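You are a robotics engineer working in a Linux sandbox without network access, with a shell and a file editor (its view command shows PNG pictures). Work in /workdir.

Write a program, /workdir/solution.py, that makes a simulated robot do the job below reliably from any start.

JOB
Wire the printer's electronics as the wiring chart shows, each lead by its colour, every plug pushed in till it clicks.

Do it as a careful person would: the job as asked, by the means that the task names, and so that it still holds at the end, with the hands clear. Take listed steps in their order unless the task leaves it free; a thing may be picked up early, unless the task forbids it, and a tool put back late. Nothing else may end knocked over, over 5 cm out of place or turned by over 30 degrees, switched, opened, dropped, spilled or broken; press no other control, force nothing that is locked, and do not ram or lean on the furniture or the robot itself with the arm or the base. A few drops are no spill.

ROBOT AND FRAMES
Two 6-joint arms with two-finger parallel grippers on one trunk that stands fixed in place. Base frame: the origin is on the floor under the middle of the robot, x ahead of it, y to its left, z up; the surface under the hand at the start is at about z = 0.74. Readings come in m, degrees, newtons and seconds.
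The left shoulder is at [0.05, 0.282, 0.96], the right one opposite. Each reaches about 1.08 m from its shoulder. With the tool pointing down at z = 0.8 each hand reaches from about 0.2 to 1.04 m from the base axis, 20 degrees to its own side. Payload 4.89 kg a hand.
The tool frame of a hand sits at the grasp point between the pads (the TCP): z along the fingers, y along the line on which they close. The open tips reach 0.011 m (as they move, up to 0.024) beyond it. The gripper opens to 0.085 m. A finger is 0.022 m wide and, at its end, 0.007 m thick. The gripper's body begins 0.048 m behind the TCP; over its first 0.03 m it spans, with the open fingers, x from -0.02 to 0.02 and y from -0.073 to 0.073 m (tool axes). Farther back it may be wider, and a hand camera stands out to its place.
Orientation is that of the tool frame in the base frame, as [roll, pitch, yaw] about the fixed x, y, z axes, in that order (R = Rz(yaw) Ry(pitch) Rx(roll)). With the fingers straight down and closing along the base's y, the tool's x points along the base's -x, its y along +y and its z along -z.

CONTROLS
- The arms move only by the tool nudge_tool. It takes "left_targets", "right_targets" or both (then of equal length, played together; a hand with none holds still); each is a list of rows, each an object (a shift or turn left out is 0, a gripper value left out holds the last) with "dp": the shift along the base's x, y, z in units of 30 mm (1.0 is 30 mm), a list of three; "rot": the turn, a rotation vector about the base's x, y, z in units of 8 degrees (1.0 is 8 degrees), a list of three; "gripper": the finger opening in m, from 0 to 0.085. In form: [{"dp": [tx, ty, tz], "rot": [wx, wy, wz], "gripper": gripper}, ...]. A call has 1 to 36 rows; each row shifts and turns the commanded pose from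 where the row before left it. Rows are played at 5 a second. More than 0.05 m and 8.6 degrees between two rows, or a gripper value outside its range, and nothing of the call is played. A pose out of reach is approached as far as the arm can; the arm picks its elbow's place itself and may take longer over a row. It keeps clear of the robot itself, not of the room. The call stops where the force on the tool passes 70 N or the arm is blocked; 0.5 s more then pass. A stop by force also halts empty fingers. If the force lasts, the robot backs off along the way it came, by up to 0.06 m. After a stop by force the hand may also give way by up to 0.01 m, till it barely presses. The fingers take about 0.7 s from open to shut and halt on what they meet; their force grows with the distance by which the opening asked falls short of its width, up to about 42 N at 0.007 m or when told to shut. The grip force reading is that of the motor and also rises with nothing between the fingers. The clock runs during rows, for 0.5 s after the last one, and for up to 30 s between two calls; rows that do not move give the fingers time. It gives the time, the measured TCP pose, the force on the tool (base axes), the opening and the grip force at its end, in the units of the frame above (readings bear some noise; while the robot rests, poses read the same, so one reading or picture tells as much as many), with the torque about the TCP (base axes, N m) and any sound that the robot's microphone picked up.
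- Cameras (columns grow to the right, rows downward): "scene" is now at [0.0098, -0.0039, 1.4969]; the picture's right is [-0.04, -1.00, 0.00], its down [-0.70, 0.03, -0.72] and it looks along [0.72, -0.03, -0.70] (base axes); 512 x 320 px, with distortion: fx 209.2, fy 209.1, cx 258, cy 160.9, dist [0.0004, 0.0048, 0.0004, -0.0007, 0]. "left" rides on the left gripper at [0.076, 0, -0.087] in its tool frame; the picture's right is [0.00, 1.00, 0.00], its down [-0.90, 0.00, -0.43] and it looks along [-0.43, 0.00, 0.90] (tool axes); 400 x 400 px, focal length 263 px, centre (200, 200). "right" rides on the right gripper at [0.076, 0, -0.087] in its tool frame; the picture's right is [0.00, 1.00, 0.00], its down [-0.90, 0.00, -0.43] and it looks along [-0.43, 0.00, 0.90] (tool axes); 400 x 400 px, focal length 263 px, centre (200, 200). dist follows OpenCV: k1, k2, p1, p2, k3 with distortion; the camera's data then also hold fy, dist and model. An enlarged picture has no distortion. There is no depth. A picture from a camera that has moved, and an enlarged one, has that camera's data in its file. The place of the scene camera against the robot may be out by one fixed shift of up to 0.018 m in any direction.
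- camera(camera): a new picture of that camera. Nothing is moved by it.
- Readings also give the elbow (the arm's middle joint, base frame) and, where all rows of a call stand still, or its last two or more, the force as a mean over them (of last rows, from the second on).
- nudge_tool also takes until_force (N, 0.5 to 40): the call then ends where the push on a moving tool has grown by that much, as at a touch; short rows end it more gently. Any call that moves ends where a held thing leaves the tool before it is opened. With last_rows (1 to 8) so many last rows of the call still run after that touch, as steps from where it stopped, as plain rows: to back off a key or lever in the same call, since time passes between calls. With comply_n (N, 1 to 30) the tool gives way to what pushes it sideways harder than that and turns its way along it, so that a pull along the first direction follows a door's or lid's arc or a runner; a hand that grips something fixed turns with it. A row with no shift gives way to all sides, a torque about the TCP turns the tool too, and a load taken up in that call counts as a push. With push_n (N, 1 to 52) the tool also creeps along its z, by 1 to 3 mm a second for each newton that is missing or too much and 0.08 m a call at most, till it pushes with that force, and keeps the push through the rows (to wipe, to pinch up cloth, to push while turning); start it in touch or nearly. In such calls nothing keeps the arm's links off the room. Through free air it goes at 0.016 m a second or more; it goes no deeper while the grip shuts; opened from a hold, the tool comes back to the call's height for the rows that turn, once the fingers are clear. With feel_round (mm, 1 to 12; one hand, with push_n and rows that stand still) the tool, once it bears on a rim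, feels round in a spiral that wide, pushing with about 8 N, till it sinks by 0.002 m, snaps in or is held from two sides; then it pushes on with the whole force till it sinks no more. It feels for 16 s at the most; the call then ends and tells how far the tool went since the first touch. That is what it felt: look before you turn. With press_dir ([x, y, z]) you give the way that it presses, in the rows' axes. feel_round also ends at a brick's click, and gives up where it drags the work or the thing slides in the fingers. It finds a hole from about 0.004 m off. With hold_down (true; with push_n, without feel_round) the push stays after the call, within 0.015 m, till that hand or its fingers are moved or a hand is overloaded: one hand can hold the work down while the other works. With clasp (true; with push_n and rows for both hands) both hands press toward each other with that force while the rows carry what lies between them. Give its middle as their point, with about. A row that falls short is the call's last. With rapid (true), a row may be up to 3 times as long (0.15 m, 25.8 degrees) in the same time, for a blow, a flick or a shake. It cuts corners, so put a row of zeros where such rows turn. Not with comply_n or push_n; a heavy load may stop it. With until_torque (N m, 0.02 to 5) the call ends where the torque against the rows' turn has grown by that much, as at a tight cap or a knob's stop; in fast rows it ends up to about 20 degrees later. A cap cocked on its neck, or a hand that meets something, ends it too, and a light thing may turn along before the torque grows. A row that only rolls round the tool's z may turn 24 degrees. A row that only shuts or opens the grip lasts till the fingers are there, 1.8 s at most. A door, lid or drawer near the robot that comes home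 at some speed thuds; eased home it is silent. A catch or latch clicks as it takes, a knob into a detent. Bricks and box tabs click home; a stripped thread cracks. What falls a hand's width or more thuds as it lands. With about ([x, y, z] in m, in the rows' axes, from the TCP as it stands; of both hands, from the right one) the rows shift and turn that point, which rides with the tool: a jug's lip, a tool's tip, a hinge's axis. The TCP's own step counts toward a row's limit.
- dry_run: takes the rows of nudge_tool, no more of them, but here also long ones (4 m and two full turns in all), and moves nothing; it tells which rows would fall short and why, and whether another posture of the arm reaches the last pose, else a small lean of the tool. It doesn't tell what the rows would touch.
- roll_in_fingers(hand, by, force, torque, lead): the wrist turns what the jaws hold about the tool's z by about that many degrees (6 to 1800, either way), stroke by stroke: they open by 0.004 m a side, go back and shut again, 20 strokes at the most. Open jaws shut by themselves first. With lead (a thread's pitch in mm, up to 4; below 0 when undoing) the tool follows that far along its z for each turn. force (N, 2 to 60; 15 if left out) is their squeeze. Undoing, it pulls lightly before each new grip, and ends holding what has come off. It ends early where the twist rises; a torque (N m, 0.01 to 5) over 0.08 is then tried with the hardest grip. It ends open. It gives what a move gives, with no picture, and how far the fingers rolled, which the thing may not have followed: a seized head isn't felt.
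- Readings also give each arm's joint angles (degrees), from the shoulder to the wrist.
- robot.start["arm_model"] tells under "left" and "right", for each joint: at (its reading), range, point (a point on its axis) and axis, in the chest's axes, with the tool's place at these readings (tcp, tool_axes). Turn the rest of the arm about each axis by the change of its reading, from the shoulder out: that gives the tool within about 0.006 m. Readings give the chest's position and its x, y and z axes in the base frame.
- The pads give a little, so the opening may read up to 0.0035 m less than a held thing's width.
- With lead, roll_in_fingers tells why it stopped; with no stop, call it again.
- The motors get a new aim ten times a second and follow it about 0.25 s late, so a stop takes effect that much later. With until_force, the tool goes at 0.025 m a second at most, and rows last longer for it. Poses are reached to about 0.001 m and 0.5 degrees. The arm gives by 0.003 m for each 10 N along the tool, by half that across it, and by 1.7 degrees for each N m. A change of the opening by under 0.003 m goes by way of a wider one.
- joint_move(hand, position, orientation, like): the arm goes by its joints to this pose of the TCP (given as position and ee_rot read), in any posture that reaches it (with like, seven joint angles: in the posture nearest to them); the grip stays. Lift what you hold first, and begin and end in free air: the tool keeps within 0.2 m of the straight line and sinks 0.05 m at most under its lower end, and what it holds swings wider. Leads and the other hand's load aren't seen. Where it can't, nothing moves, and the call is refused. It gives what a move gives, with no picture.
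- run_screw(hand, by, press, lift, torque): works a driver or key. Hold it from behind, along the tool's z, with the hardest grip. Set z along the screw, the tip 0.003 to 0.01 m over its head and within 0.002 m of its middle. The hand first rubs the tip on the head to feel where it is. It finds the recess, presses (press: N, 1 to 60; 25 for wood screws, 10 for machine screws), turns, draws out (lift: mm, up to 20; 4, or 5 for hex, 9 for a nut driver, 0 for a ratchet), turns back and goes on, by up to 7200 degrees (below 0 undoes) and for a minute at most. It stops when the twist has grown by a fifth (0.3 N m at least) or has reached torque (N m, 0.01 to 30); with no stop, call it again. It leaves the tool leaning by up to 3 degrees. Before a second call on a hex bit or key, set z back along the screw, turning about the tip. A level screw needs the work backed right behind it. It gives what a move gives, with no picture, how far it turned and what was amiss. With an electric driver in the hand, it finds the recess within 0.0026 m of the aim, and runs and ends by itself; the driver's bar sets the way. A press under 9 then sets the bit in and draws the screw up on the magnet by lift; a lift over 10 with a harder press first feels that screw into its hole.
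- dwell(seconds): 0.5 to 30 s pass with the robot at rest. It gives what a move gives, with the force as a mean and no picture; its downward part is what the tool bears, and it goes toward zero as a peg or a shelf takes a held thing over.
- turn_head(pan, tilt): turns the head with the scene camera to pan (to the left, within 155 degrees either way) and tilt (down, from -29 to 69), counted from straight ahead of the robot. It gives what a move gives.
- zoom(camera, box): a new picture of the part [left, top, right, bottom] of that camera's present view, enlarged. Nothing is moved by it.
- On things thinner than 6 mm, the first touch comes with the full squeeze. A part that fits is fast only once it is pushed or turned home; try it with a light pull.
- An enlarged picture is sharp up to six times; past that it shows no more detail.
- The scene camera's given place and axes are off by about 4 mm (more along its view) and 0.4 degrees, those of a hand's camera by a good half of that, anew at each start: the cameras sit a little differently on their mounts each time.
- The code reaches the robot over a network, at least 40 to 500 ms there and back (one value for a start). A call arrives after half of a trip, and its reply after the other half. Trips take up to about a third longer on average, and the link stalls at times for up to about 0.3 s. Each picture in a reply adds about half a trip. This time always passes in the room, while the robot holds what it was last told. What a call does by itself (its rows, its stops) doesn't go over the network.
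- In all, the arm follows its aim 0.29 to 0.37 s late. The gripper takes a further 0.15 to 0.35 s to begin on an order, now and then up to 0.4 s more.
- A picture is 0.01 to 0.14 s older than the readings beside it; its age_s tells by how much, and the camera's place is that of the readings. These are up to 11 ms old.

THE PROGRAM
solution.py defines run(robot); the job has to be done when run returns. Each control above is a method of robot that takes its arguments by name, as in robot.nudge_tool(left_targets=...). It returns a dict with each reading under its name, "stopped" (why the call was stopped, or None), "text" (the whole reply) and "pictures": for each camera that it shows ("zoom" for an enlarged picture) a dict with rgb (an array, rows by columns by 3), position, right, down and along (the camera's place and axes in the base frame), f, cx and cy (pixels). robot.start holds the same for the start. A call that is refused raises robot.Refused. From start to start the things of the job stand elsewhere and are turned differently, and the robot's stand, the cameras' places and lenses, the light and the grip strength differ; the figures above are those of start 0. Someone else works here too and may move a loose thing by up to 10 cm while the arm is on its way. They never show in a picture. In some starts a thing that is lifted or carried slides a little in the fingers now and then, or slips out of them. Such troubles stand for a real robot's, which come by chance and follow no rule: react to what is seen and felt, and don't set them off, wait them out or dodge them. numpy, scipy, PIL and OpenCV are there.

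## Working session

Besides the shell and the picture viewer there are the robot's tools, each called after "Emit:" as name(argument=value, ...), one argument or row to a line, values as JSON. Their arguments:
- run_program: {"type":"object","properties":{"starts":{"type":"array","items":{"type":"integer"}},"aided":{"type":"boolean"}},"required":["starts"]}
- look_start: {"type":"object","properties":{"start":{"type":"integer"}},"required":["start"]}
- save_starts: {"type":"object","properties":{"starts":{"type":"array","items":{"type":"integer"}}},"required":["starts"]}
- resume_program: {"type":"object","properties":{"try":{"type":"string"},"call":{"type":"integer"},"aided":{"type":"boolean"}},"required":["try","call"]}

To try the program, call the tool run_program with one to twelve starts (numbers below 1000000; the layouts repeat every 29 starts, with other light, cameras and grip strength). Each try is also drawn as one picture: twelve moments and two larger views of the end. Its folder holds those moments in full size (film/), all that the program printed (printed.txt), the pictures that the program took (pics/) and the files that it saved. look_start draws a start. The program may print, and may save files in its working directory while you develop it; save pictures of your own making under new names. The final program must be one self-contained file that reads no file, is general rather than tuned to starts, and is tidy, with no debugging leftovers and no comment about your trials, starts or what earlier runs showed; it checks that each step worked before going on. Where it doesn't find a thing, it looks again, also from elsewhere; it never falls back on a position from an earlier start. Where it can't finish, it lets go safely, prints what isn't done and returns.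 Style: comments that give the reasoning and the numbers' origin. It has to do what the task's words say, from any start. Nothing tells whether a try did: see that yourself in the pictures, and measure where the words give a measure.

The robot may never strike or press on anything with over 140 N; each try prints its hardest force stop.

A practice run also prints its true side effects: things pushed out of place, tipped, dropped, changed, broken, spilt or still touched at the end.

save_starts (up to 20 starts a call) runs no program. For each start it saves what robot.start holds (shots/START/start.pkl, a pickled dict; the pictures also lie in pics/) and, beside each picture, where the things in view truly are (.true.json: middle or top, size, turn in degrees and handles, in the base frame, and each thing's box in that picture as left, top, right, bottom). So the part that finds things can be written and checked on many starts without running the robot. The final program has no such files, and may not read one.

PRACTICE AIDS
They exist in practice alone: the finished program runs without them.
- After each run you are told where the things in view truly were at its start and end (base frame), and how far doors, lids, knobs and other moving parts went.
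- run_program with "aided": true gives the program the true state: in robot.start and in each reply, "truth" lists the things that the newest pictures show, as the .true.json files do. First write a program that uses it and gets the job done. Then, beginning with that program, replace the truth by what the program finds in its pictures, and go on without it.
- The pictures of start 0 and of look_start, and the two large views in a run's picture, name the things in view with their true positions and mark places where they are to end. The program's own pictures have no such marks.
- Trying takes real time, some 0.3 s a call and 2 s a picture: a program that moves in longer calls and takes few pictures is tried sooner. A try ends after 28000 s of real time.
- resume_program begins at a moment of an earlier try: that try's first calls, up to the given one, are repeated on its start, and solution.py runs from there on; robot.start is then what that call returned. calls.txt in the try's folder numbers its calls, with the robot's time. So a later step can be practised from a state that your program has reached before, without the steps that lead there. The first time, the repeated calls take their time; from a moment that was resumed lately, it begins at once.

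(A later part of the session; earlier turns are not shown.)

```bash
sed -n 1,430p /workdir/solution.py
```

```text
"""Wires the printer's electronics as the chart shows.

The robot finds the board, calibrates its three cameras on the sockets' mouths and reads the colour of
each lead from the chart.  Then it goes round a loop: survey the table, choose one step, carry it out
and check it.  A step plugs in one end of a lead, or frees a plug that can't be taken as it lies.  A plug
counts as in once it is heard to click and is seen in its socket; a step that fails is planned anew from
fresh pictures.  Lengths are in metres and angles in degrees.
"""
from dataclasses import dataclass
from functools import cache

import cv2
import numpy as np
from scipy import ndimage
from scipy.optimize import least_squares
from scipy.spatial.transform import Rotation

TABLE = 0.74  # The table top's height, as the task gives it.
HANDS = ("left", "right")
CAMERAS = ("scene", *HANDS)
SIDE = {"left": 1, "right": -1}
OTHER = {"left": "right", "right": "left"}
UP = np.array([0.0, 0.0, 1.0])

# The board's frame: origin in the mouth of the controller's middle socket, x into the
# sockets, y to the left.  Its dimensions were triangulated with the hand cameras.
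MOUTH_HEIGHT = 0.044
SOCKET_Y = {"Y MOTOR": 0.300, "RELAY": 0.235, "X MOTOR": 0.170, "HEAT": 0.080, "Y": 0.040,
            "X": 0.0, "EXT": -0.040, "Z": -0.080, "Z MOTOR": -0.170, "EXTRUDER": -0.255}
WHITE_SOCKETS = ("Y MOTOR", "X MOTOR", "Y", "X", "Z", "Z MOTOR")
# The chart's rows from the top; which colour of lead joins each pair is read from it.
CHART_ROWS = (("X", "X MOTOR"), ("Y", "Y MOTOR"), ("Z", "Z MOTOR"), ("EXT", "EXTRUDER"), ("HEAT", "RELAY"))
COLOURS = ("red", "green", "blue", "yellow", "black")


# ---------------------------------------------------------------- geometry

def frame(yaw, pitch=0.0, roll=0.0):
    """Axes that point along yaw, nose up by pitch, rolled about their own x."""
    turns = np.radians([yaw, pitch, roll])
    (cy, cp, cr), (sy, sp, sr) = np.cos(turns), np.sin(turns)
    level = np.array([[cy * cp, -sy, -cy * sp], [sy * cp, cy, -sy * sp], [sp, 0, cp]])
    return level @ np.array([[1, 0, 0], [0, cr, -sr], [0, sr, cr]])


def angles(axes):
    """The yaw, pitch and roll from which frame() builds these axes."""
    return np.degrees([np.arctan2(axes[1, 0], axes[0, 0]), np.arcsin(np.clip(axes[2, 0], -1, 1)),
                       np.arctan2(axes[2, 1], axes[2, 2])])


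def heading(direction):
    return np.degrees(np.arctan2(direction[1], direction[0]))


def wrap(degrees):
    return (degrees + 180.0) % 360.0 - 180.0


class Pose:
    """A place and axes in the base frame; a * b is the pose b given in a's axes."""

    def __init__(self, place, axes=None):
        self.place = np.array(place, float)
        self.axes = np.eye(3) if axes is None else axes

    def __mul__(self, other):
        return Pose(self.at(other.place), self.axes @ other.axes)

    def inverse(self):
        return Pose(-self.place @ self.axes, self.axes.T)

    def at(self, points):
        return self.place + np.asarray(points, float) @ self.axes.T

    def local(self, points):
        return (np.asarray(points, float) - self.place) @ self.axes

    def shifted(self, by):
        return Pose(self.place + by, self.axes)

    @property
    def yaw(self):
        return angles(self.axes)[0]


# A hand's Pose has x forward (away from its camera), z up the fingers and y on the closing
# line, so that frame(0) is "fingers down, camera towards the robot".
TOOL_AXES = np.diag([-1.0, 1.0, -1.0])


# ---------------------------------------------------------------- pictures

class View:
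    """A picture with its camera's pose (x right, y down, z along the view)."""

    def __init__(self, picture):
        self.rgb = picture["rgb"]
        self.given = Pose(picture["position"],
                          np.array([picture["right"], picture["down"], picture["along"]]).T)
        self.pose = self.given
        self.f = picture["f"]
        self.free_rows = len(self.rgb)  # Rows above the camera's own fingers.
        # The given centre counts from the pixels' corner, OpenCV from their middle.
        self.centre = np.array([picture["cx"], picture["cy"]]) - 0.5

    def correct(self, error):
        """Applies a camera's mounting error: a shift (m) and a turn (rad) in its own axes."""
        self.pose = self.given * Pose(error[:3], Rotation.from_rotvec(error[3:]).as_matrix())
        return self

    def project(self, points):
        q = self.pose.local(points)
        return self.centre + self.f * q[..., :2] / np.maximum(q[..., 2:], 1e-3)

    def shows(self, points, margin=0):
        uv = self.project(points)
        return np.all((uv >= margin) & (uv < np.array(self.rgb.shape[1::-1]) - 1 - margin), -1)

    def box_round(self, points):
        """The zoom box that holds these points, at most six times enlarged."""
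        size = np.array(self.rgb.shape[1::-1], float)
        uv = np.clip(self.project(points), 0, size)
        half = size / 2 * np.clip((np.ptp(uv, axis=0) / size).max(), 1 / 6, 1)
        middle = np.clip((uv.min(0) + uv.max(0)) / 2, half, size - half)
        return [int(round(v)) for v in (*(middle - half), *(middle + half))]

    def flatten(self, origin, column_step, row_step, size, image=None):
        """The picture laid on a plane: pixel (c, r) shows origin + c * column_step + r * row_step."""
        lens = np.array([[self.f, 0, self.centre[0]], [0, self.f, self.centre[1]], [0, 0, 1]])
        plane = np.array([column_step, row_step, origin - self.pose.place]).T
        return cv2.warpPerspective(self.rgb if image is None else image,
                                   lens @ self.pose.axes.T @ plane, size,
                                   flags=cv2.INTER_LINEAR | cv2.WARP_INVERSE_MAP)


def tint(rgb):
    """Log red/green, log blue/green and log brightness: light and colour cast only add to these."""
    logs = np.log(np.asarray(rgb, np.float32) + 4)
    return np.stack([logs[..., 0] - logs[..., 1], logs[..., 2] - logs[..., 1], logs.mean(-1)], -1)


def box_corners(low, high):
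    return np.array([[x, y, z] for x in (low[0], high[0]) for y in (low[1], high[1])
                     for z in (low[2], high[2])])


# ---------------------------------------------------------------- the robot

# From the hand's TCP: its camera, and its fingertips at openings up to 0.03 m.
CAMERA_PLACE = np.array([-0.0757, 0.0, 0.0870])
FINGERTIP = 0.0242
# Where each arm's upright first axis stands, from robot.start["arm_model"].
FIRST_JOINT = {hand: np.array([0.06, 0.42 * SIDE[hand], 0.96]) for hand in HANDS}
REST = {"dp": [0, 0, 0]}


def arm_posture(hand, pose):
    """How far the arm is stretched (1 = straight), the last joint's angle and the forearm's end.

    The lengths are those of robot.start["arm_model"]."""
    wrist = pose.at([0, 0, 0.142]) - FIRST_JOINT[hand]
    bearing = np.arctan2(wrist[1], wrist[0]) + SIDE[hand] * np.arcsin(
        min(1.0, 0.134 / np.hypot(wrist[0], wrist[1])))
    across = np.array([-np.sin(bearing), np.cos(bearing), 0])
    link = np.cross(across, pose.axes[:, 2])
    link /= np.linalg.norm(link)
    span = wrist + 0.1 * (pose.axes[:, 2] - link)
    span -= (span @ across) * across
    last_joint = np.degrees(np.arctan2(-link @ pose.axes[:, 1], link @ pose.axes[:, 0]))
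    return np.linalg.norm(span) / 0.817, last_joint, FIRST_JOINT[hand] + span


def way_between(hand, begin, goal, step):
    """Poses on the straight line to the goal, at most step (m) and 8 degrees apart."""
    first = angles(begin.axes)
    change = wrap(angles(goal.axes) - first)
    # The last joint ends at 175 degrees either way, so it may have to go the long way round.
    joint_change = arm_posture(hand, goal)[1] - arm_posture(hand, begin)[1]
    change[0] += 360 * round((joint_change - change[0]) / 360)
    shift = goal.place - begin.place
    turn = np.hypot(abs(change[0]) + abs(change[2]) / 2, np.hypot(change[1], change[2]))
    count = max(1, int(np.ceil(max(np.linalg.norm(shift) / step, turn / 8))))
    return [Pose(begin.place + shift * part, frame(*(first + change * part)))
            for part in np.arange(1, count + 1) / count]


def row_between(begin, goal, gain=1.0):
    """The row for nudge_tool, whose units are 30 mm and 8 degrees; gain is the part of the way it goes."""
    turn = Rotation.from_matrix(goal.axes @ begin.axes.T).as_rotvec(degrees=True)
    return {"dp": list(gain * (goal.place - begin.place) / 0.03), "rot": list(gain * turn / 8)}


class Robot:
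    """The robot's controls in terms of poses, with the latest readings."""

    # Out of the scene camera's view and the other arm's way; a wall stands on the left.
    HOME = {"left": Pose([0.46, 0.36, 1.2]), "right": Pose([0.46, -0.46, 1.2])}

    def __init__(self, robot):
        self.robot = robot
        self.readings = dict(robot.start)
        self.sounds = []
        self.wall = np.inf
        self.errors = {camera: np.zeros(6) for camera in CAMERAS}
        self.whole = {camera: View(p) for camera, p in robot.start["pictures"].items()}
        self.mounts = {hand: Pose(CAMERA_PLACE, self.pose(hand).axes.T @ self.whole[hand].given.axes)
                       for hand in HANDS}
        self.offsets = {hand: [self.whole[hand].given.place - self.pose(hand).at(CAMERA_PLACE)]
                        for hand in HANDS}

    def pose(self, hand):
        tool = Rotation.from_euler("xyz", self.readings[hand + "_ee_rot"], degrees=True)
        return Pose(self.readings[hand + "_position"], tool.as_matrix() @ TOOL_AXES)

    def opening(self, hand):
        return self.readings[hand + "_opening"]

    def reaches(self, hand, pose):
        """Whether an arm gets to a pose, clear of the table, the wall and the other hand at its home."""
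        stretch, last_joint, forearm = arm_posture(hand, pose)
        arm = np.concatenate([np.linspace(FIRST_JOINT[hand], forearm, 8), pose.at([[0, 0, 0], [0, 0, 0.24]])])
        apart = np.linalg.norm((arm - self.HOME[OTHER[hand]].place)[:, :2], axis=1).min()
        return (0.35 < stretch < 0.98 and abs(last_joint) < 170 and apart > 0.2
                and forearm[1] < self.wall - 0.07 and forearm[2] > TABLE + 0.1)

    def note(self, reply):
        """Keeps a reply's readings and sounds."""
        self.readings.update(reply)
        self.sounds += [line[6:].strip() for line in reply["text"].splitlines() if line.startswith("heard:")]
        return reply

    def heard(self, sound):
        """Whether the microphone has picked up this sound since it was last asked about."""
        found = any(sound in line for line in self.sounds)
        self.sounds = [line for line in self.sounds if sound not in line]
        return found

    def play(self, hand, rows, **options):
        """Plays rows, 36 to a call.  Returns why it stopped early, or None."""
        for first in range(0, len(rows), 36):
            try:
                reply = self.note(self.robot.nudge_tool(**{hand + "_targets": rows[first:first + 36]}, **options))
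            except self.robot.Refused as refusal:
                return str(refusal)
            if reply["stopped"]:
                return reply["stopped"]
        return None

    def move(self, hand, *goals, step=0.045, opening=None, **options):
        """Moves through the goal poses on straight lines.  Returns whether it got there."""
        poses = [self.pose(hand)]
        for goal in goals:
            poses += way_between(hand, poses[-1], goal, step)
        rows = [row_between(a, b) for a, b in zip(poses, poses[1:])]
        if opening is not None:
            rows[0]["gripper"] = opening
        # The row of rest lets the arm, which follows 0.35 s late, stand still before a picture.
        stopped = self.play(hand, rows + [REST], **options)
        return not stopped and np.linalg.norm(goals[-1].place - self.pose(hand).place) < 0.008

    def settle(self, hand, goal, axes=np.eye(3), tolerance=0.0005):
        """Works off what is left of the way to the goal along the given axes (rows).

        The arm follows in steps of about 1 mm, so the later corrections are damped."""
        for gain in (1.0, 0.7, 0.6, 0.6, 0.5):
            now = self.pose(hand)
            turn = Rotation.from_matrix(goal.axes @ now.axes.T).magnitude()
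            if np.abs(axes @ (goal.place - now.place)).max() < tolerance and turn < np.radians(0.7):
                break
            self.play(hand, [row_between(now, goal, gain)])

    def grip(self, hand, opening):
        """Sets the fingers and waits for them; they may take 0.75 s to begin."""
        self.play(hand, [{"gripper": opening}, REST, REST])
        return self.opening(hand)

    def dwell(self, seconds):
        self.note(self.robot.dwell(seconds=seconds))

    def picture(self, camera, points):
        """An enlarged picture of the part of the camera's view that holds these points."""
        whole = self.whole[camera]
        if camera != "scene":
            whole.given = self.pose(camera) * self.mounts[camera]
        box = whole.correct(self.errors[camera]).box_round(points)
        reply = self.note(self.robot.zoom(camera=camera, box=box))
        view = View(reply["pictures"]["zoom"])
        if camera != "scene":
            # A hand camera's given place lies a steady millimetre or so off the tool's reading.
            self.offsets[camera].append(view.given.place - whole.given.place)
            view.given = view.given.shifted(-np.median(self.offsets[camera], 0))
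            finger = self.pose(camera).at([-0.012, 0, -FINGERTIP - 0.001])
            view.free_rows = max(0, int(view.correct(self.errors[camera]).project(finger)[1]))
        return view.correct(self.errors[camera])

    def turn_head(self, pan, tilt):
        self.note(self.robot.turn_head(pan=pan, tilt=tilt))
        self.whole["scene"] = View(self.note(self.robot.camera(camera="scene"))["pictures"]["scene"])

    def aim(self, hand, target, yaw, slope, distance, lead=0.0):
        """The hand pose whose camera sees target from that distance, looking down by slope.

        lead turns the fingers away from the target, so that they cover less of its surroundings."""
        camera = self.mounts[hand]
        camera_slope = np.degrees(np.arcsin(-camera.axes[2, 2]))
        axes = frame(yaw, camera_slope - slope + lead)
        return Pose(target - distance * frame(yaw, -slope)[:, 0] - axes @ camera.place, axes)

    def park(self, hand):
        """Lifts the hand clear of the leads and takes it home, the fingers wide so that they take nothing along."""
        now = self.pose(hand)
        if now.place[2] < TABLE + 0.07:
            self.move(hand, now.shifted(0.035 * UP), step=0.02)
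        # An arm at full stretch can't rise straight up; it then draws in first, or goes on from where it got to.
        inward = frame(heading(FIRST_JOINT[hand] - now.place))[:, 0]
        for rise, draw in ((0.16, 0), (0.16, 0.06), (0, 0)):
            now = self.pose(hand)
            if np.linalg.norm(now.place - self.HOME[hand].place) < 0.05:
                break
            clear = now.shifted(UP * max(0, TABLE + rise - now.place[2]) + draw * inward)
            self.move(hand, clear, self.HOME[hand], opening=0.04)


# ---------------------------------------------------------------- the board

def spot_board(bot):
    """The board's rough pose from the scene camera, by its plywood and three circuit boards."""
    level, cell = TABLE + 0.025, 0.004
    view = bot.picture("scene", box_corners([0.55, -0.6, level], [1.2, 0.75, level]))
    table = np.median(tint(view.flatten(np.array([0.5, -0.3, TABLE]), [0, 0.01, 0], [0.01, 0, 0],
                                        (60, 25))).reshape(-1, 3), 0)
    red_green, blue_green, _ = np.moveaxis(tint(view.rgb) - table, -1, 0)
    # The limits lie about halfway between the tints of these surfaces.
    masks = np.stack([(blue_green < -0.3) & (red_green > 0.1) & (red_green < 0.6),
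                      (blue_green < -0.3) & (red_green < -0.15),
                      red_green > 0.7,
                      blue_green > 0.2], -1).astype(np.float32)
    # Plywood, green, red and blue board as (x from, x to, y from, y to) in the board's frame.
    patches = [(0.0, 0.11, -0.345, 0.345), (0.005, 0.11, -0.102, 0.102),
               (0.005, 0.092, -0.300, -0.212), (0.005, 0.092, 0.206, 0.268)]
    x, y = np.meshgrid(np.arange(-0.02, 0.13, cell), np.arange(-0.37, 0.37, cell), indexing="ij")
    model = np.stack([(x >= a) & (x <= b) & (y >= c) & (y <= d) for a, b, c, d in patches], -1)
    model[..., 0] &= ~model[..., 1:].any(-1)
    best = (0.0, None)
    for yaw in range(-20, 21):
        area = Pose([0.85, 0.05, level], frame(yaw))
        corner = np.array([-0.35, -0.8, 0])
        flat = view.flatten(area.at(corner), area.axes[:, 1] * cell, area.axes[:, 0] * cell, (400, 175), masks)
        _, score, _, (column, row) = cv2.minMaxLoc(
            cv2.matchTemplate(flat, model.astype(np.float32), cv2.TM_CCOEFF_NORMED))
        if score > best[0]:
            place = area.at(corner + [row * cell + 0.02, column * cell + 0.37, 0])
            best = score, Pose([place[0], place[1], TABLE + MOUTH_HEIGHT], area.axes)
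    return best[1] if best[0] > 0.4 else None


def mouth_in(view, mouth, slack):
    """The pixel of a white socket's dark mouth (13.6 x 6 mm) within slack of its pose, or None."""
    cell = 0.00025
    y, z = np.meshgrid(np.arange(-40, 41) * cell, np.arange(-26, 27) * cell)
    blur = max(0.0006, 0.5 * np.linalg.norm(mouth.place - view.pose.place) / view.f) / cell
    model = ndimage.gaussian_filter(((abs(y) > 0.0068) | (abs(z) > 0.003)).astype(np.float32), blur)
    reach = int(slack / cell)
    flat = view.flatten(mouth.at([0, -(40 + reach) * cell, -(26 + reach) * cell]), mouth.axes[:, 1] * cell,
                        mouth.axes[:, 2] * cell, (81 + 2 * reach, 53 + 2 * reach))
    flat = ndimage.gaussian_filter(flat.mean(-1, dtype=np.float32), 0.0004 / cell)
    scores = cv2.matchTemplate(flat, model, cv2.TM_CCOEFF_NORMED)
    _, score, _, (column, row) = cv2.minMaxLoc(scores)
    if score < 0.8 or not (0 < column < 2 * reach and 0 < row < 2 * reach):
        return None
    peak = [(a - c) / (2 * (a - 2 * b + c))
            for a, b, c in (scores[row, column - 1:column + 2], scores[row - 1:row + 2, column])]
    return view.project(mouth.at([0, (column + peak[0] - reach) * cell, (row + peak[1] - reach) * cell]))


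def socket_pose(board, name):
    return board * Pose([0, SOCKET_Y[name], 0])


def sightings(board, views, slack):
    """The white sockets' mouths that the views show, as (camera, view, place on the board, pixel)."""
    found = []
    for camera, view in views:
        for name in WHITE_SOCKETS:
            mouth = socket_pose(board, name)
            if view.shows(mouth.at([[0, 0.012, 0], [0, -0.012, 0]]), 4).all():
                pixel = mouth_in(view, mouth, slack)
                if pixel is not None:
                    found.append((camera, view, [0, SOCKET_Y[name], 0], pixel))
    return found


def fit_board(board, seen):
    """Fits the board's pose and the cameras' mounting errors to sightings, and corrects their views.

    Returns the board, the errors, and how many mouths the fit explains for each camera."""
    # The task states how far the mounts may be off; the scene camera has an extra fixed shift.
    spread = np.array([[0.01] * 3 + [0.007] * 3] + [[0.002, 0.002, 0.003] + [0.004] * 3] * 2)

    def unpack(v):
        return Pose(v[:3], frame(v[3])), dict(zip(CAMERAS, v[4:].reshape(3, 6) * spread))

    def misses(pose, errors):
        """How far each ray passes by its mouth, in standard errors.

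        The hands' places are read to 0.1 mm; a scene camera pixel spans about 1 mm."""
        return np.array([(view.correct(errors[camera]).project(pose.at(place)) - pixel) / view.f
                         * view.pose.local(pose.at(place))[2] / (0.0008 if camera == "scene" else 0.0002)
                         for camera, view, place, pixel in seen]).reshape(-1, 2)

    def misfit(v):
        # The board stands on the table, which gives the mouths' height better than the cameras do.
        return np.concatenate([[(v[2] - TABLE - MOUTH_HEIGHT) / 0.0003], v[4:] / 2, misses(*unpack(v)).ravel()])

    begin = np.concatenate([board.place, [board.yaw], np.zeros(18)])
    board, errors = unpack(least_squares(misfit, begin, loss="soft_l1", x_scale=[1e-3] * 3 + [0.1] + [1] * 18).x)
    explained = [sighting[0] for sighting, miss in zip(seen, misses(board, errors)) if np.hypot(*miss) < 2]
    return board, errors, {camera: explained.count(camera) for camera in CAMERAS}


def look_at_sockets(bot, hand, board):
    """Views of the mouths with one hand's camera.

    A mounting error turns with the hand while the board stays, so views from very different
    directions tell the two apart."""
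    views = []
    for yaw, slope, distance in ((-40, 50, 0.25), (0, 62, 0.24), (40, 45, 0.25), (0, 22, 0.22)):
        for y in SIDE[hand] * np.arange(0.085, 0.28, 0.02) + 0.015:
            pose = bot.aim(hand, board.at([0, y, 0]), board.yaw + yaw, slope, distance, 10)
```

```bash
sed -n 430,860p /workdir/solution.py
```

```text
            pose = bot.aim(hand, board.at([0, y, 0]), board.yaw + yaw, slope, distance, 10)
            if bot.reaches(hand, pose):
                bot.move(hand, pose, opening=0.085)
                views.append((hand, bot.picture(hand, board.at([[0, y - 0.13, 0], [0, y + 0.13, 0]]))))
                break
    bot.park(hand)
    return views


def measure_board(bot):
    """Finds the board to about 0.3 mm and calibrates the cameras on it.  None if it isn't found."""
    bot.errors = {camera: np.zeros(6) for camera in CAMERAS}
    board = spot_board(bot)
    if board is None:
        return None
    far = [("scene", bot.picture("scene", board.at(box_corners([0, y - 0.17, 0], [0, y + 0.17, 0]))))
           for y in (-0.07, 0.19)]
    seen = sightings(board, far, 0.012)
    board = fit_board(board, seen)[0]
    # The wall on the left stands 0.72 m from the board's middle.
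    bot.wall = board.place[1] + 0.72
    near = [view for hand in HANDS for view in look_at_sockets(bot, hand, board)]
    # The scene camera's errors add up to 32 mm at most; the hands see most mouths where the board truly is.
    shifts = np.arange(-0.032, 0.033, 0.008)
    board = max((board.shifted([x, y, 0]) for x in shifts for y in shifts),
                key=lambda trial: len(sightings(trial, near, 0.007)))
    board = fit_board(board, seen + sightings(board, near, 0.007))[0]
    for slack in (0.012, 0.004):
        board, bot.errors, counts = fit_board(board, sightings(board, far + near, slack))
    return board if counts["scene"] >= 4 and min(counts[hand] for hand in HANDS) >= 7 else None


def read_chart(bot, board):
    """The pair of sockets for each colour of lead, from the bars on the chart.  None if it can't be read."""
    # Each bar's tint less that of the paper 16 mm below it, in the order of COLOURS.
    inks = np.array([[0.9, -0.1, -0.9], [-0.7, -0.5, -0.85], [-0.4, 0.55, -0.8], [0.15, -1.0, -0.45], [0, 0, -1.35]])
    view = bot.picture("scene", board.at(box_corners([0.2, -0.25, -0.08], [0.2, 0.25, 0.26])))
    # Laid on an upright plane 0.2 m behind the mouths, the bars are 100 mm long and 52 mm apart.
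    cell = 0.002
    flat = view.flatten(board.at([0.2, 0.25, 0.26]), -board.axes[:, 1] * cell, -UP * cell, (250, 170))
    flat = cv2.blur(tint(flat), (35, 1))
    misfit = np.linalg.norm((flat[:-8] - flat[8:])[:, :, None] - inks, axis=-1)
    misfit = ndimage.minimum_filter1d(misfit, 9, axis=0)
    bars = np.stack([misfit[26 * row:len(misfit) - 26 * (4 - row)] for row in range(5)], 2).reshape(-1, 5, 5)
    # The three motor leads have like plugs; the yellow and the black one fit only their own sockets.
    kinds = np.array([0, 0, 0, 1, 2])
    bars[:, kinds[:, None] != kinds] = np.inf
    bars = bars[np.argmin(bars.min(2).sum(1))]
    chart = {COLOURS[ink]: pair for ink, pair in zip(bars.argmin(1), CHART_ROWS)}
    return chart if len(chart) == len(COLOURS) and bars.min(1).max() < 0.7 else None


# ---------------------------------------------------------------- the leads in pictures

# Each colour's chroma (see tint) less that of the table, as measured in both kinds of camera.
CHROMA = {"red": (1.2, -0.25), "green": (-0.67, -0.73), "blue": (-0.30, 0.45), "yellow": (0.34, -1.26)}
# A plug's frame: origin in the middle of its 24 x 16 x 12 mm body, x towards the tip.  The
# black plug is round and 12 mm thick.  All were measured in enlarged pictures.
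TIP_LENGTH = {"red": 0.008, "green": 0.008, "blue": 0.008, "yellow": 0.011, "black": 0.0095}
PLUG_WIDTH = {"red": 0.016, "green": 0.016, "blue": 0.016, "yellow": 0.016, "black": 0.012}
BODY_END, RELIEF_END, PLUG_RADIUS, CABLE_RADIUS = 0.012, 0.022, 0.006, 0.002


def rod(*sections):
    """Points round a body along x, given as pairs of x and radius."""
    ring = np.array([frame(0, 0, turn)[:, 1] for turn in range(0, 360, 30)])
    return np.concatenate([ring * radius + [x, 0, 0] for x, radius in sections])


@cache
def plug_tip(colour):
    """The corners of the plug's pale tip, which goes into the socket."""
    end = BODY_END + TIP_LENGTH[colour]
    if colour == "black":
        return rod((BODY_END, 0.002), (end, 0.002))
    y, z = (0.0057, 0.0038) if colour == "yellow" else (0.0064, 0.0028)
    return box_corners([BODY_END, -y, -z], [end, y, z])


@cache
def plug_parts(colour):
    """The corners of the plug's coloured parts: body, strain relief and the cable's first 8 mm."""
    if colour == "black":
        body = rod((BODY_END, 0.0055), (0.0115, PLUG_RADIUS), (-0.0105, PLUG_RADIUS), (-0.0125, 0.004))
    else:
        body = np.concatenate([box_corners([-0.0115, -0.008, -0.005], [BODY_END, 0.008, 0.005]),
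                               box_corners([-0.0105, -0.008, -PLUG_RADIUS], [0.011, 0.008, PLUG_RADIUS])])
    return [body, rod((-0.011, 0.0035), (-RELIEF_END, 0.0027)),
            rod((-RELIEF_END, CABLE_RADIUS), (-RELIEF_END - 0.008, CABLE_RADIUS))]


def levelled(plug):
    """The pose in which a plug would lie flat there."""
    return Pose([*plug.place[:2], TABLE + PLUG_RADIUS], frame(plug.yaw))


def ramp(values, low, high):
    return np.clip((values - low) / (high - low), 0, 1)


def sort_colours(tints, table, chroma, cell, close):
    """How much each cell is of each lead's colour or a tip's, from 0 to 1.  table marks cells that may be table."""
    offset, brightness = tints[..., :2] - chroma, tints[..., 2]
    maps = {}
    for colour, (a, b) in CHROMA.items():
        along, across = (offset @ np.array(v, np.float32) / (a * a + b * b) for v in ((a, b), (b, -a)))
        # Seen from close by, a plug's top can be so glossy that only 0.4 of its colour is left.
        maps[colour] = ramp(along - abs(across), *((0.17, 0.37) if close else (0.25, 0.6)))
    # Black is darker than the table round it and about 0.2 warmer; a shadow keeps the table's hue.
    plain = table & (np.linalg.norm(offset, axis=-1) < 0.12)
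    level = np.percentile(brightness[plain], 70) if plain.any() else brightness.max()
    weight = (plain & (abs(brightness - level) < 0.45)).astype(np.float32)
    window = (int(0.06 / cell),) * 2
    around = level + cv2.blur(weight * (brightness - level), window) / (cv2.blur(weight, window) + 0.01)
    darkness, warmth = around - brightness, offset @ np.array([0.8, -0.6], np.float32)
    coloured = cv2.dilate(ramp(np.linalg.norm(offset, axis=-1), 0.35, 0.45), np.ones((3, 3)))
    # From afar a thin cable's hue is blurred away, but so are the deep shadows along the leads.
    deep = ramp(darkness, 1.4, 1.8) if close else ramp(darkness, 0.5, 0.8)
    maps["black"] = np.maximum(ramp(darkness, 0.25, 0.5) * ramp(warmth, 0.04, 0.12), deep) * (1 - coloured)
    # The tips are as warm as black, but at least as bright as the table.
    maps["pale"] = ramp(warmth, 0.06, 0.16) * ramp(-darkness, -0.3, -0.1) * (1 - coloured)
    return maps


def sits_right(view, colour, plug):
    """Whether a held plug's lower rear edge shows within 1.3 mm of its place in the hand's picture.

    A plug that tips in the fingers moves this edge by 0.2 mm a degree, and up to 7 degrees it still goes in."""
    cell, half = 0.0002, PLUG_WIDTH[colour] / 2
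    edge = plug.at([-0.0113, 0, -0.0042 if colour == "black" else -0.0054])
    upward = np.cross(edge - view.pose.place, plug.axes[:, 1])
    upward /= np.linalg.norm(upward)
    # The edge shows on both sides of the strain relief; a cable behind it seldom does.
    strength = 1
    for across in (plug.axes[:, 1], -plug.axes[:, 1]):
        corner = edge + across * (half - 0.0022) - 25 * cell * upward
        strip = view.flatten(corner, across * cell, upward * cell, (7, 51))
        strength = strength * np.linalg.norm(ndimage.gaussian_filter1d(tint(strip).mean(1), 1.2, 0, order=1), axis=1)
    return strength[20:31].max() > 0.5 * strength.max()


class Ground:
    """Views from one place, laid on the xy plane of a pose in cells and sorted by the leads' colours."""

    def __init__(self, views, plane, low, high, cell, edge=None, chroma=None):
        """edge is a pose whose x = 0 ends the table; chroma is the table's, if it is known."""
        self.plane, self.low, self.cell, self.edge = plane, np.array(low, float), cell, edge
        self.eye = plane.local(views[0].pose.place)
        shape = tuple(((high - self.low) / cell).astype(int))
        self.grid = np.moveaxis(np.indices(shape), 0, -1)
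        self.seen = np.zeros(shape, bool)
        self.maps = {colour: np.zeros(shape, np.float32) for colour in (*COLOURS, "pale")}
        depth = np.ones(shape) if edge is None else -edge.local(self.places(self.grid))[..., 0]
        table = depth > 0
        layout = self.places([0, 0]), plane.axes[:, 1] * cell, plane.axes[:, 0] * cell, shape[::-1]
        for view in views:
            pixels_per_cell = cell * view.f / np.linalg.norm(view.pose.place - self.places(np.array(shape) / 2))
            tints = tint(view.flatten(*layout, cv2.GaussianBlur(view.rgb, (0, 0), max(0.5, 0.4 * pixels_per_cell))))
            free = np.zeros(view.rgb.shape[:2], np.float32)
            free[:view.free_rows] = 1
            shown = view.flatten(*layout, free) > 0.99
            if not (shown & table).any():
                continue
            self.chroma = np.median(tints[shown & table], 0)[:2] if chroma is None else chroma
            close = cell / pixels_per_cell < 0.0006
            for colour, values in sort_colours(tints, shown & table, self.chroma, cell, close).items():
                self.maps[colour][shown] = values[shown]
            self.seen |= shown
        self.table = table & self.seen
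        self.pale = self.maps.pop("pale")
        self.things = np.minimum(sum(self.maps.values()), 1) * self.table
        self.leads = {colour: self.patches(self.maps[colour]) for colour in CHROMA}
        # Strips of deep shade lie along the other leads and the board's foot; the black lead also shows elsewhere.
        shade = np.any([depth < 0.008, *(self.near(colour, 0.004) for colour in CHROMA)], 0)
        self.leads["black"] = self.patches(self.maps["black"], ~shade)

    def places(self, cells):
        flat = self.low + np.asarray(cells) * self.cell
        return self.plane.at(np.concatenate([flat, 0 * flat[..., :1]], -1))

    def cells(self, points):
        """Where points appear on the plane, as seen from the camera."""
        rays = self.plane.local(points) - self.eye
        return (self.eye[:2] - rays[..., :2] * self.eye[2] / rays[..., 2:] - self.low) / self.cell

    def sample(self, values, cells):
        return ndimage.map_coordinates(values, np.moveaxis(cells, -1, 0), order=1)

    def outside(self, parts, pose, cells):
        """How far (m) cells lie outside the outline of convex parts at this pose; below 0 inside."""
        distances = []
        for part in parts:
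            corners = self.cells(pose.at(part))
            hull = corners[cv2.convexHull(corners.astype(np.float32), returnPoints=False)[:, 0]]
            normals = (np.roll(hull, -1, 0) - hull) @ [[0, -1], [1, 0]]
            normals /= np.linalg.norm(normals, axis=1, keepdims=True) + 1e-9
            distances.append((cells @ normals.T - (hull * normals).sum(1)).max(-1))
        return np.min(distances, 0) * self.cell

    def outlines(self, colour, pose, cells):
        """The same for what shows of a plug's coloured parts and of its tip; the nearer hides the other."""
        parts, tip = self.outside(plug_parts(colour), pose, cells), self.outside([plug_tip(colour)], pose, cells)
        if pose.local(self.plane.at(self.eye))[0] > BODY_END:
            return np.maximum(parts, -tip), tip
        return parts, np.maximum(tip, -parts)

    def offsets(self, radius):
        """A square of cell offsets that reaches this far."""
        reach = int(radius / self.cell)
        return np.moveaxis(np.indices((2 * reach + 1,) * 2), 0, -1) - reach

    def likeness(self, colour, pose, radius=0.0):
        """How well the colour fills a plug's outline and ends at it, and its tip shows; about 1 at best.

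        It is given for the outline shifted by each of offsets(radius).  Other colours count half,
        as they may hide the plug."""
        middle, margin = self.cells(pose.place).astype(int), int(radius / self.cell)
        cells = middle + self.offsets(0.036 + (margin + 0.01) * self.cell)
        parts, tip = self.outlines(colour, pose, middle + self.offsets(0.036 + 0.01 * self.cell))
        own, things, pale = (self.sample(values, cells) for values in (self.maps[colour], self.things, self.pale))
        other = 0.5 * np.maximum(things - own, 0)
        inside, around = parts < -0.0007, (parts > 0.001) & (parts < 0.0035)
        return sum(cv2.matchTemplate(np.float32(values), np.float32(weights), cv2.TM_CCORR) for values, weights in (
            (own + other - pale, inside / inside.sum()), (-own, around / around.sum()),
            (pale + other - 0.5, 2 * (tip < -0.0007) / inside.sum())))

    def shows_plug(self, colour, pose):
        """Whether the rear of a plug shows at this pose; a dark socket alone fills half of that line."""
        line = pose.at(np.linspace([-RELIEF_END, 0, 0], [-0.006, 0, 0], 10))
        return self.sample(self.maps[colour], self.cells(line)).mean() > 0.75

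    def plugs(self, colour, count):
        """The poses of up to count plugs of this colour that lie on the table, the clearest first."""
        # A 10 mm square fits inside a plug's body, even in part under a cable, but inside no cable.
        filled = cv2.blur(self.maps[colour], (int(0.010 / self.cell),) * 2)
        filled *= ndimage.binary_dilation(self.table, iterations=int(0.008 / self.cell))
        solid = cv2.GaussianBlur(filled, (0, 0), 0.004 / self.cell)
        found = []
        for _ in range(count + 2):
            peak = np.array(np.unravel_index(np.argmax(solid), solid.shape))
            if solid[tuple(peak)] < 0.45:
                break
            pose = self.fit_plug(colour, self.places(peak))
            score = self.likeness(colour, pose).item()
            solid[np.linalg.norm(self.grid - peak, axis=-1) * self.cell < 0.006] = 0
            # Beyond the table's end it is a plug in its socket that shows.
            if score > 0.55 and self.edge.local(pose.place)[0] < 0.001:
                solid[self.outside(plug_parts(colour), pose, self.grid) < 0.004] = 0
                if all(np.linalg.norm(pose.place - other.place) > 0.01 for _, other in found):
                    found.append((score, pose))
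        return [levelled(pose) for _, pose in sorted(found, key=lambda item: -item[0])[:count]]

    def fit_plug(self, colour, spot):
        """The lying plug that best explains the coloured patch at this spot of the plane."""
        ray = self.plane.at(self.eye) - spot
        middle = spot + ray * (PLUG_RADIUS - CABLE_RADIUS) / ray[2]
        best = (-np.inf, None)
        # A flat plug may also stand on its narrow side, 2 mm higher; that is rare and has to fit better.
        for roll, rise, doubt in ((0, 0, 0), (90, 0.002, 0.06))[:1 if colour == "black" else 2]:
            for yaw in range(0, 360, 10):
                pose = Pose(middle + rise * UP, frame(yaw, 0, roll))
                scores = self.likeness(colour, pose, 0.011) - doubt
                if scores.max() > best[0]:
                    shift = self.offsets(0.011)[np.unravel_index(np.argmax(scores), scores.shape)]
                    best = scores.max(), pose.shifted(self.places(shift) - self.places([0, 0]))
        misfit = self.matcher(colour, best[1], 0.004)

        def lying(v):
            return Pose(best[1].place + [v[0] / 1000, v[1] / 1000, 0], frame(v[2]) @ best[1].axes)

        return lying(least_squares(lambda v: np.concatenate([misfit(lying(v)), v * [0.1, 0.1, 0.03]]),
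                                   np.zeros(3), x_scale=[1, 1, 4], ftol=1e-3, max_nfev=20).x)

    def matcher(self, colour, rough, reach):
        """A function for the misfit of a plug's outline in the cells within reach of that at a rough pose.

        It leaves out what other colours may hide, and where more of the lead adjoins."""
        cells = self.cells(rough.place).astype(int) + self.offsets(0.04)
        parts, tip = self.outlines(colour, rough, cells)
        own, things, pale, seen = (self.sample(np.float32(values), cells)
                                   for values in (self.maps[colour], self.things, self.pale, self.seen))
        adjoining = ndimage.binary_dilation((parts > reach - 0.001) & (own > 0.5), iterations=int(0.004 / self.cell))
        used = ((abs(parts) < reach) | (tip < reach)) & ~adjoining
        shown = np.stack([own, pale])[:, used]
        # Next to any colour, paleness doesn't show.
        weights = (np.stack([np.clip(1 + own - things, 0, 1), 1 - ndimage.maximum_filter(things, 5)]) * seen)[:, used]

        def misfit(pose):
            inside = np.clip(0.5 - np.array(self.outlines(colour, pose, cells[used])) / (2 * self.cell), 0, 1)
            return (weights * (inside - shown)).ravel()

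        return misfit

    def clutter(self, pose, low, high, parts):
        """The area (mm2) that other things than these parts cover in a rectangle on the table."""
        x, y = np.meshgrid(*(np.arange(a, b, 0.001) for a, b in zip(low, high)))
        points = levelled(pose).at(np.stack([x, y, 0 * x], -1).reshape(-1, 3))
        cells = (self.plane.local(points)[:, :2] - self.low) / self.cell
        return self.sample(self.things, cells)[self.outside(parts, pose, cells) > 0.002].sum()

    def covered(self, colour, pose):
        """The area (mm2) of other colours on a plug's body."""
        cells = self.cells(pose.place).astype(int) + self.offsets(0.03)
        cells = cells[self.outside(plug_parts(colour)[:1], pose, cells) < -0.001]
        other = self.sample(self.things, cells) - self.sample(self.maps[colour], cells)
        return self.area(np.maximum(other, 0))

    def area(self, cells):
        """The area (mm2) of a mask or map."""
        return cells.sum() * (self.cell * 1000) ** 2

    def patches(self, values, trusted=True):
        """The cells on the table in which a colour shows, in patches with at least 30 mm2 of trusted cells."""
        labels, _ = ndimage.label((values > 0.2) & self.table)
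        large = np.bincount(labels.ravel(), (values * trusted).ravel()) * self.cell ** 2 > 30e-6
        return large[labels] & (labels > 0)

    def near(self, colour, reach):
        """The cells within reach of a lead."""
        return cv2.dilate(self.leads[colour].astype(np.uint8), np.ones((int(2 * reach / self.cell),) * 2)) > 0

    def crossings(self, lower, upper):
        """How often one lead is cut in two by another, which then lies on top."""
        cells = self.leads[lower]
        bridged = cells | (self.near(upper, 0.004) & self.near(lower, 0.008))
        return ndimage.label(cells)[1] - len(np.unique(ndimage.label(bridged)[0][cells]))

    def follow(self, colour, start, yaws):
        """Points 8 mm apart along 0.22 m of a cable that leaves start at one of these headings.

        They come from a beam search, which bridges crossings."""
        stride = 0.008 / self.cell
        own = cv2.GaussianBlur(self.maps[colour], (0, 0), 0.001 / self.cell)
        worth = np.maximum(own, 0.35 * self.things) * self.table - 0.4
        turns = np.radians(np.arange(-35, 36, 5))
        headings, scores = np.radians(np.array(yaws) - self.plane.yaw), np.zeros(len(yaws))
        paths = np.tile(self.cells(start), (len(yaws), 1, 1))
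        best = (0.0, paths[0])
        for _ in range(27):
            headings = (headings[:, None] + turns).ravel()
            scores = (scores[:, None] - 0.5 * turns ** 2).ravel()
            paths = np.repeat(paths, len(turns), 0)
            steps = stride * np.stack([np.cos(headings), np.sin(headings)], -1)
            scores += np.mean([self.sample(worth, paths[:, -1] + part * steps) for part in (0.33, 0.67, 1)], 0)
            paths = np.concatenate([paths, (paths[:, -1] + steps)[:, None]], 1)
            order = np.argsort(-scores)
            _, distinct = np.unique(np.round(paths[order, -1]), axis=0, return_index=True)
            kept = order[np.sort(distinct)[:60]]
            paths, headings, scores = paths[kept], headings[kept], scores[kept]
            if scores[0] > best[0]:
                best = scores[0], paths[0]
        return self.places(best[1])

    def cable_at(self, colour, spot):
        """The pose of the cable where it passes nearest to a spot, along it as the spot is; or None."""
        cable = self.places(np.argwhere(self.leads[colour] & (self.maps[colour] > 0.5)))
        distances = np.linalg.norm(cable - spot.place, axis=1)
        if distances.min(initial=1) > 0.03:
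            return None
        points = cable[np.linalg.norm(cable - cable[np.argmin(distances)], axis=1) < 0.011]
        if len(points) * self.cell ** 2 < 40e-6:
            return None
        along = np.linalg.eigh(np.cov(points[:, :2].T))[1][:, 1]
        return Pose(points.mean(0), frame(heading(along * np.sign(along @ spot.axes[:2, 0]))))


def locate_plug(grounds, colour, roughs):
    """A plug's whole pose from two close views, each with its rough pose as if it lay flat.

    A bent or twisted cable may hold a plug tilted any way."""
    rays = [rough.place - ground.plane.at(ground.eye) for ground, rough in zip(grounds, roughs)]
    # Each view gives a ray through the plug's middle, and a plane that holds its axis.
    along = np.linalg.lstsq(np.transpose([rays[0], -rays[1]]), roughs[1].place - roughs[0].place, rcond=None)[0]
    middle = np.mean([rough.place + part * ray for rough, part, ray in zip(roughs, along, rays)], 0)
    axis = np.cross(*(np.cross(ray, rough.axes[:, 0]) for ray, rough in zip(rays, roughs)))
    axis *= np.sign(axis @ (roughs[0].axes[:, 0] + roughs[1].axes[:, 0])) / np.linalg.norm(axis)
    pointing = frame(heading(axis), np.degrees(np.arcsin(axis[2])))
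    starts = [roughs[1]] + [Pose(middle, pointing @ frame(0, 0, roll))
                            for roll in ((0,) if colour == "black" else (0, 45, 90, -45))]
    solid = np.concatenate([*plug_parts(colour)[:2], plug_tip(colour)])

    def refine(pose, reach):
        matchers = [ground.matcher(colour, pose, reach) for ground in grounds]

        def varied(v):
            return pose * Pose(v[:3] / 1000, frame(*v[3:]))

        def misfit(v):
            gap = (varied(v).at(solid)[:, 2].min() - TABLE) / 0.001
            # As a rule the plug touches the table, but it may lie on a cable or hang from its own.
            contact = 2 * (np.tanh(gap) if gap > 0 else gap)
            return np.concatenate([*(matcher(varied(v)) for matcher in matchers), [contact], 0.02 * v])

        return varied(least_squares(misfit, np.zeros(6), x_scale=[1, 1, 1, 4, 4, 8], ftol=1e-3, max_nfev=20).x)

    fits = [refine(refine(start, 0.007), 0.004) for start in starts]
    scores = [np.mean([ground.likeness(colour, fit).item() for ground in grounds]) for fit in fits]
    best = fits[np.argmax(scores)]
    # A plug fits either way up, and the round one at any roll.
    yaw, pitch, roll = angles(best.axes)
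    roll = 0 if colour == "black" else wrap(2 * roll) / 2
    # The fit is good to about 0.8 mm and 2 degrees; within that, the plug does lie flat.
    if abs(pitch) < 2.5 and abs(roll) < 5 and best.place[2] < TABLE + PLUG_RADIUS + 0.0008:
        return levelled(best)
    return Pose(best.place, frame(yaw, pitch, roll))


# ---------------------------------------------------------------- planning

# Steps are compared by costs, which are rough weights and no measurements: a metre of travel counts
# about 0.5, and a likely failure about 2.
TABLE_FRONT = -0.485    # The table's front edge in the board's frame.
CABLE_LENGTH = 0.36     # Between the strain reliefs.
CARRY_HEIGHT = 0.064    # Of a carried plug's axis: its underside clears the sockets, 0.056 high.
APPROACH_HEIGHT = 0.11  # The same near the sockets, where a plugged cable may arch up by 0.09.
HANG_HEIGHT = 0.43      # The same for a lead to hang free, its other plug 0.035 over the table.
PLUG_PLAY, CABLE_PLAY = 0.008, 0.009    # By how much the fingers open wider than what they take.
TILTS = (20, 10, 30, 0)                 # Fingers that lean forward reach farther and see the plug better.
CABLE_PIECE = [box_corners([-0.02, -0.003, -0.002], [0.02, 0.003, 0.002])]


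@cache
def hand_points(opening):
    """Points on the outside of a hand and its wrist, as measured in pictures of it."""
    half = opening / 2
    # Height above the fingertips, half the extent along x, half the extent along y.
    sections = [(0.0, 0.011, half + 0.007), (0.009, 0.011, half + 0.014), (0.022, 0.011, half + 0.014),
                (0.036, 0.013, half + 0.014), (0.041, 0.014, half + 0.024), (0.046, 0.014, half + 0.032),
                (0.054, 0.015, half + 0.037), (0.062, 0.016, half + 0.041), (0.075, 0.017, half + 0.049),
                (0.092, 0.018, half + 0.058), (0.11, 0.054, 0.045), (0.2, 0.06, 0.06), (0.32, 0.07, 0.07)]
    points = [[x * i, y * j, z] for z, x, y in sections for i in (-1, 0, 1) for j in (-1, -0.6, 0, 0.6, 1)]
```

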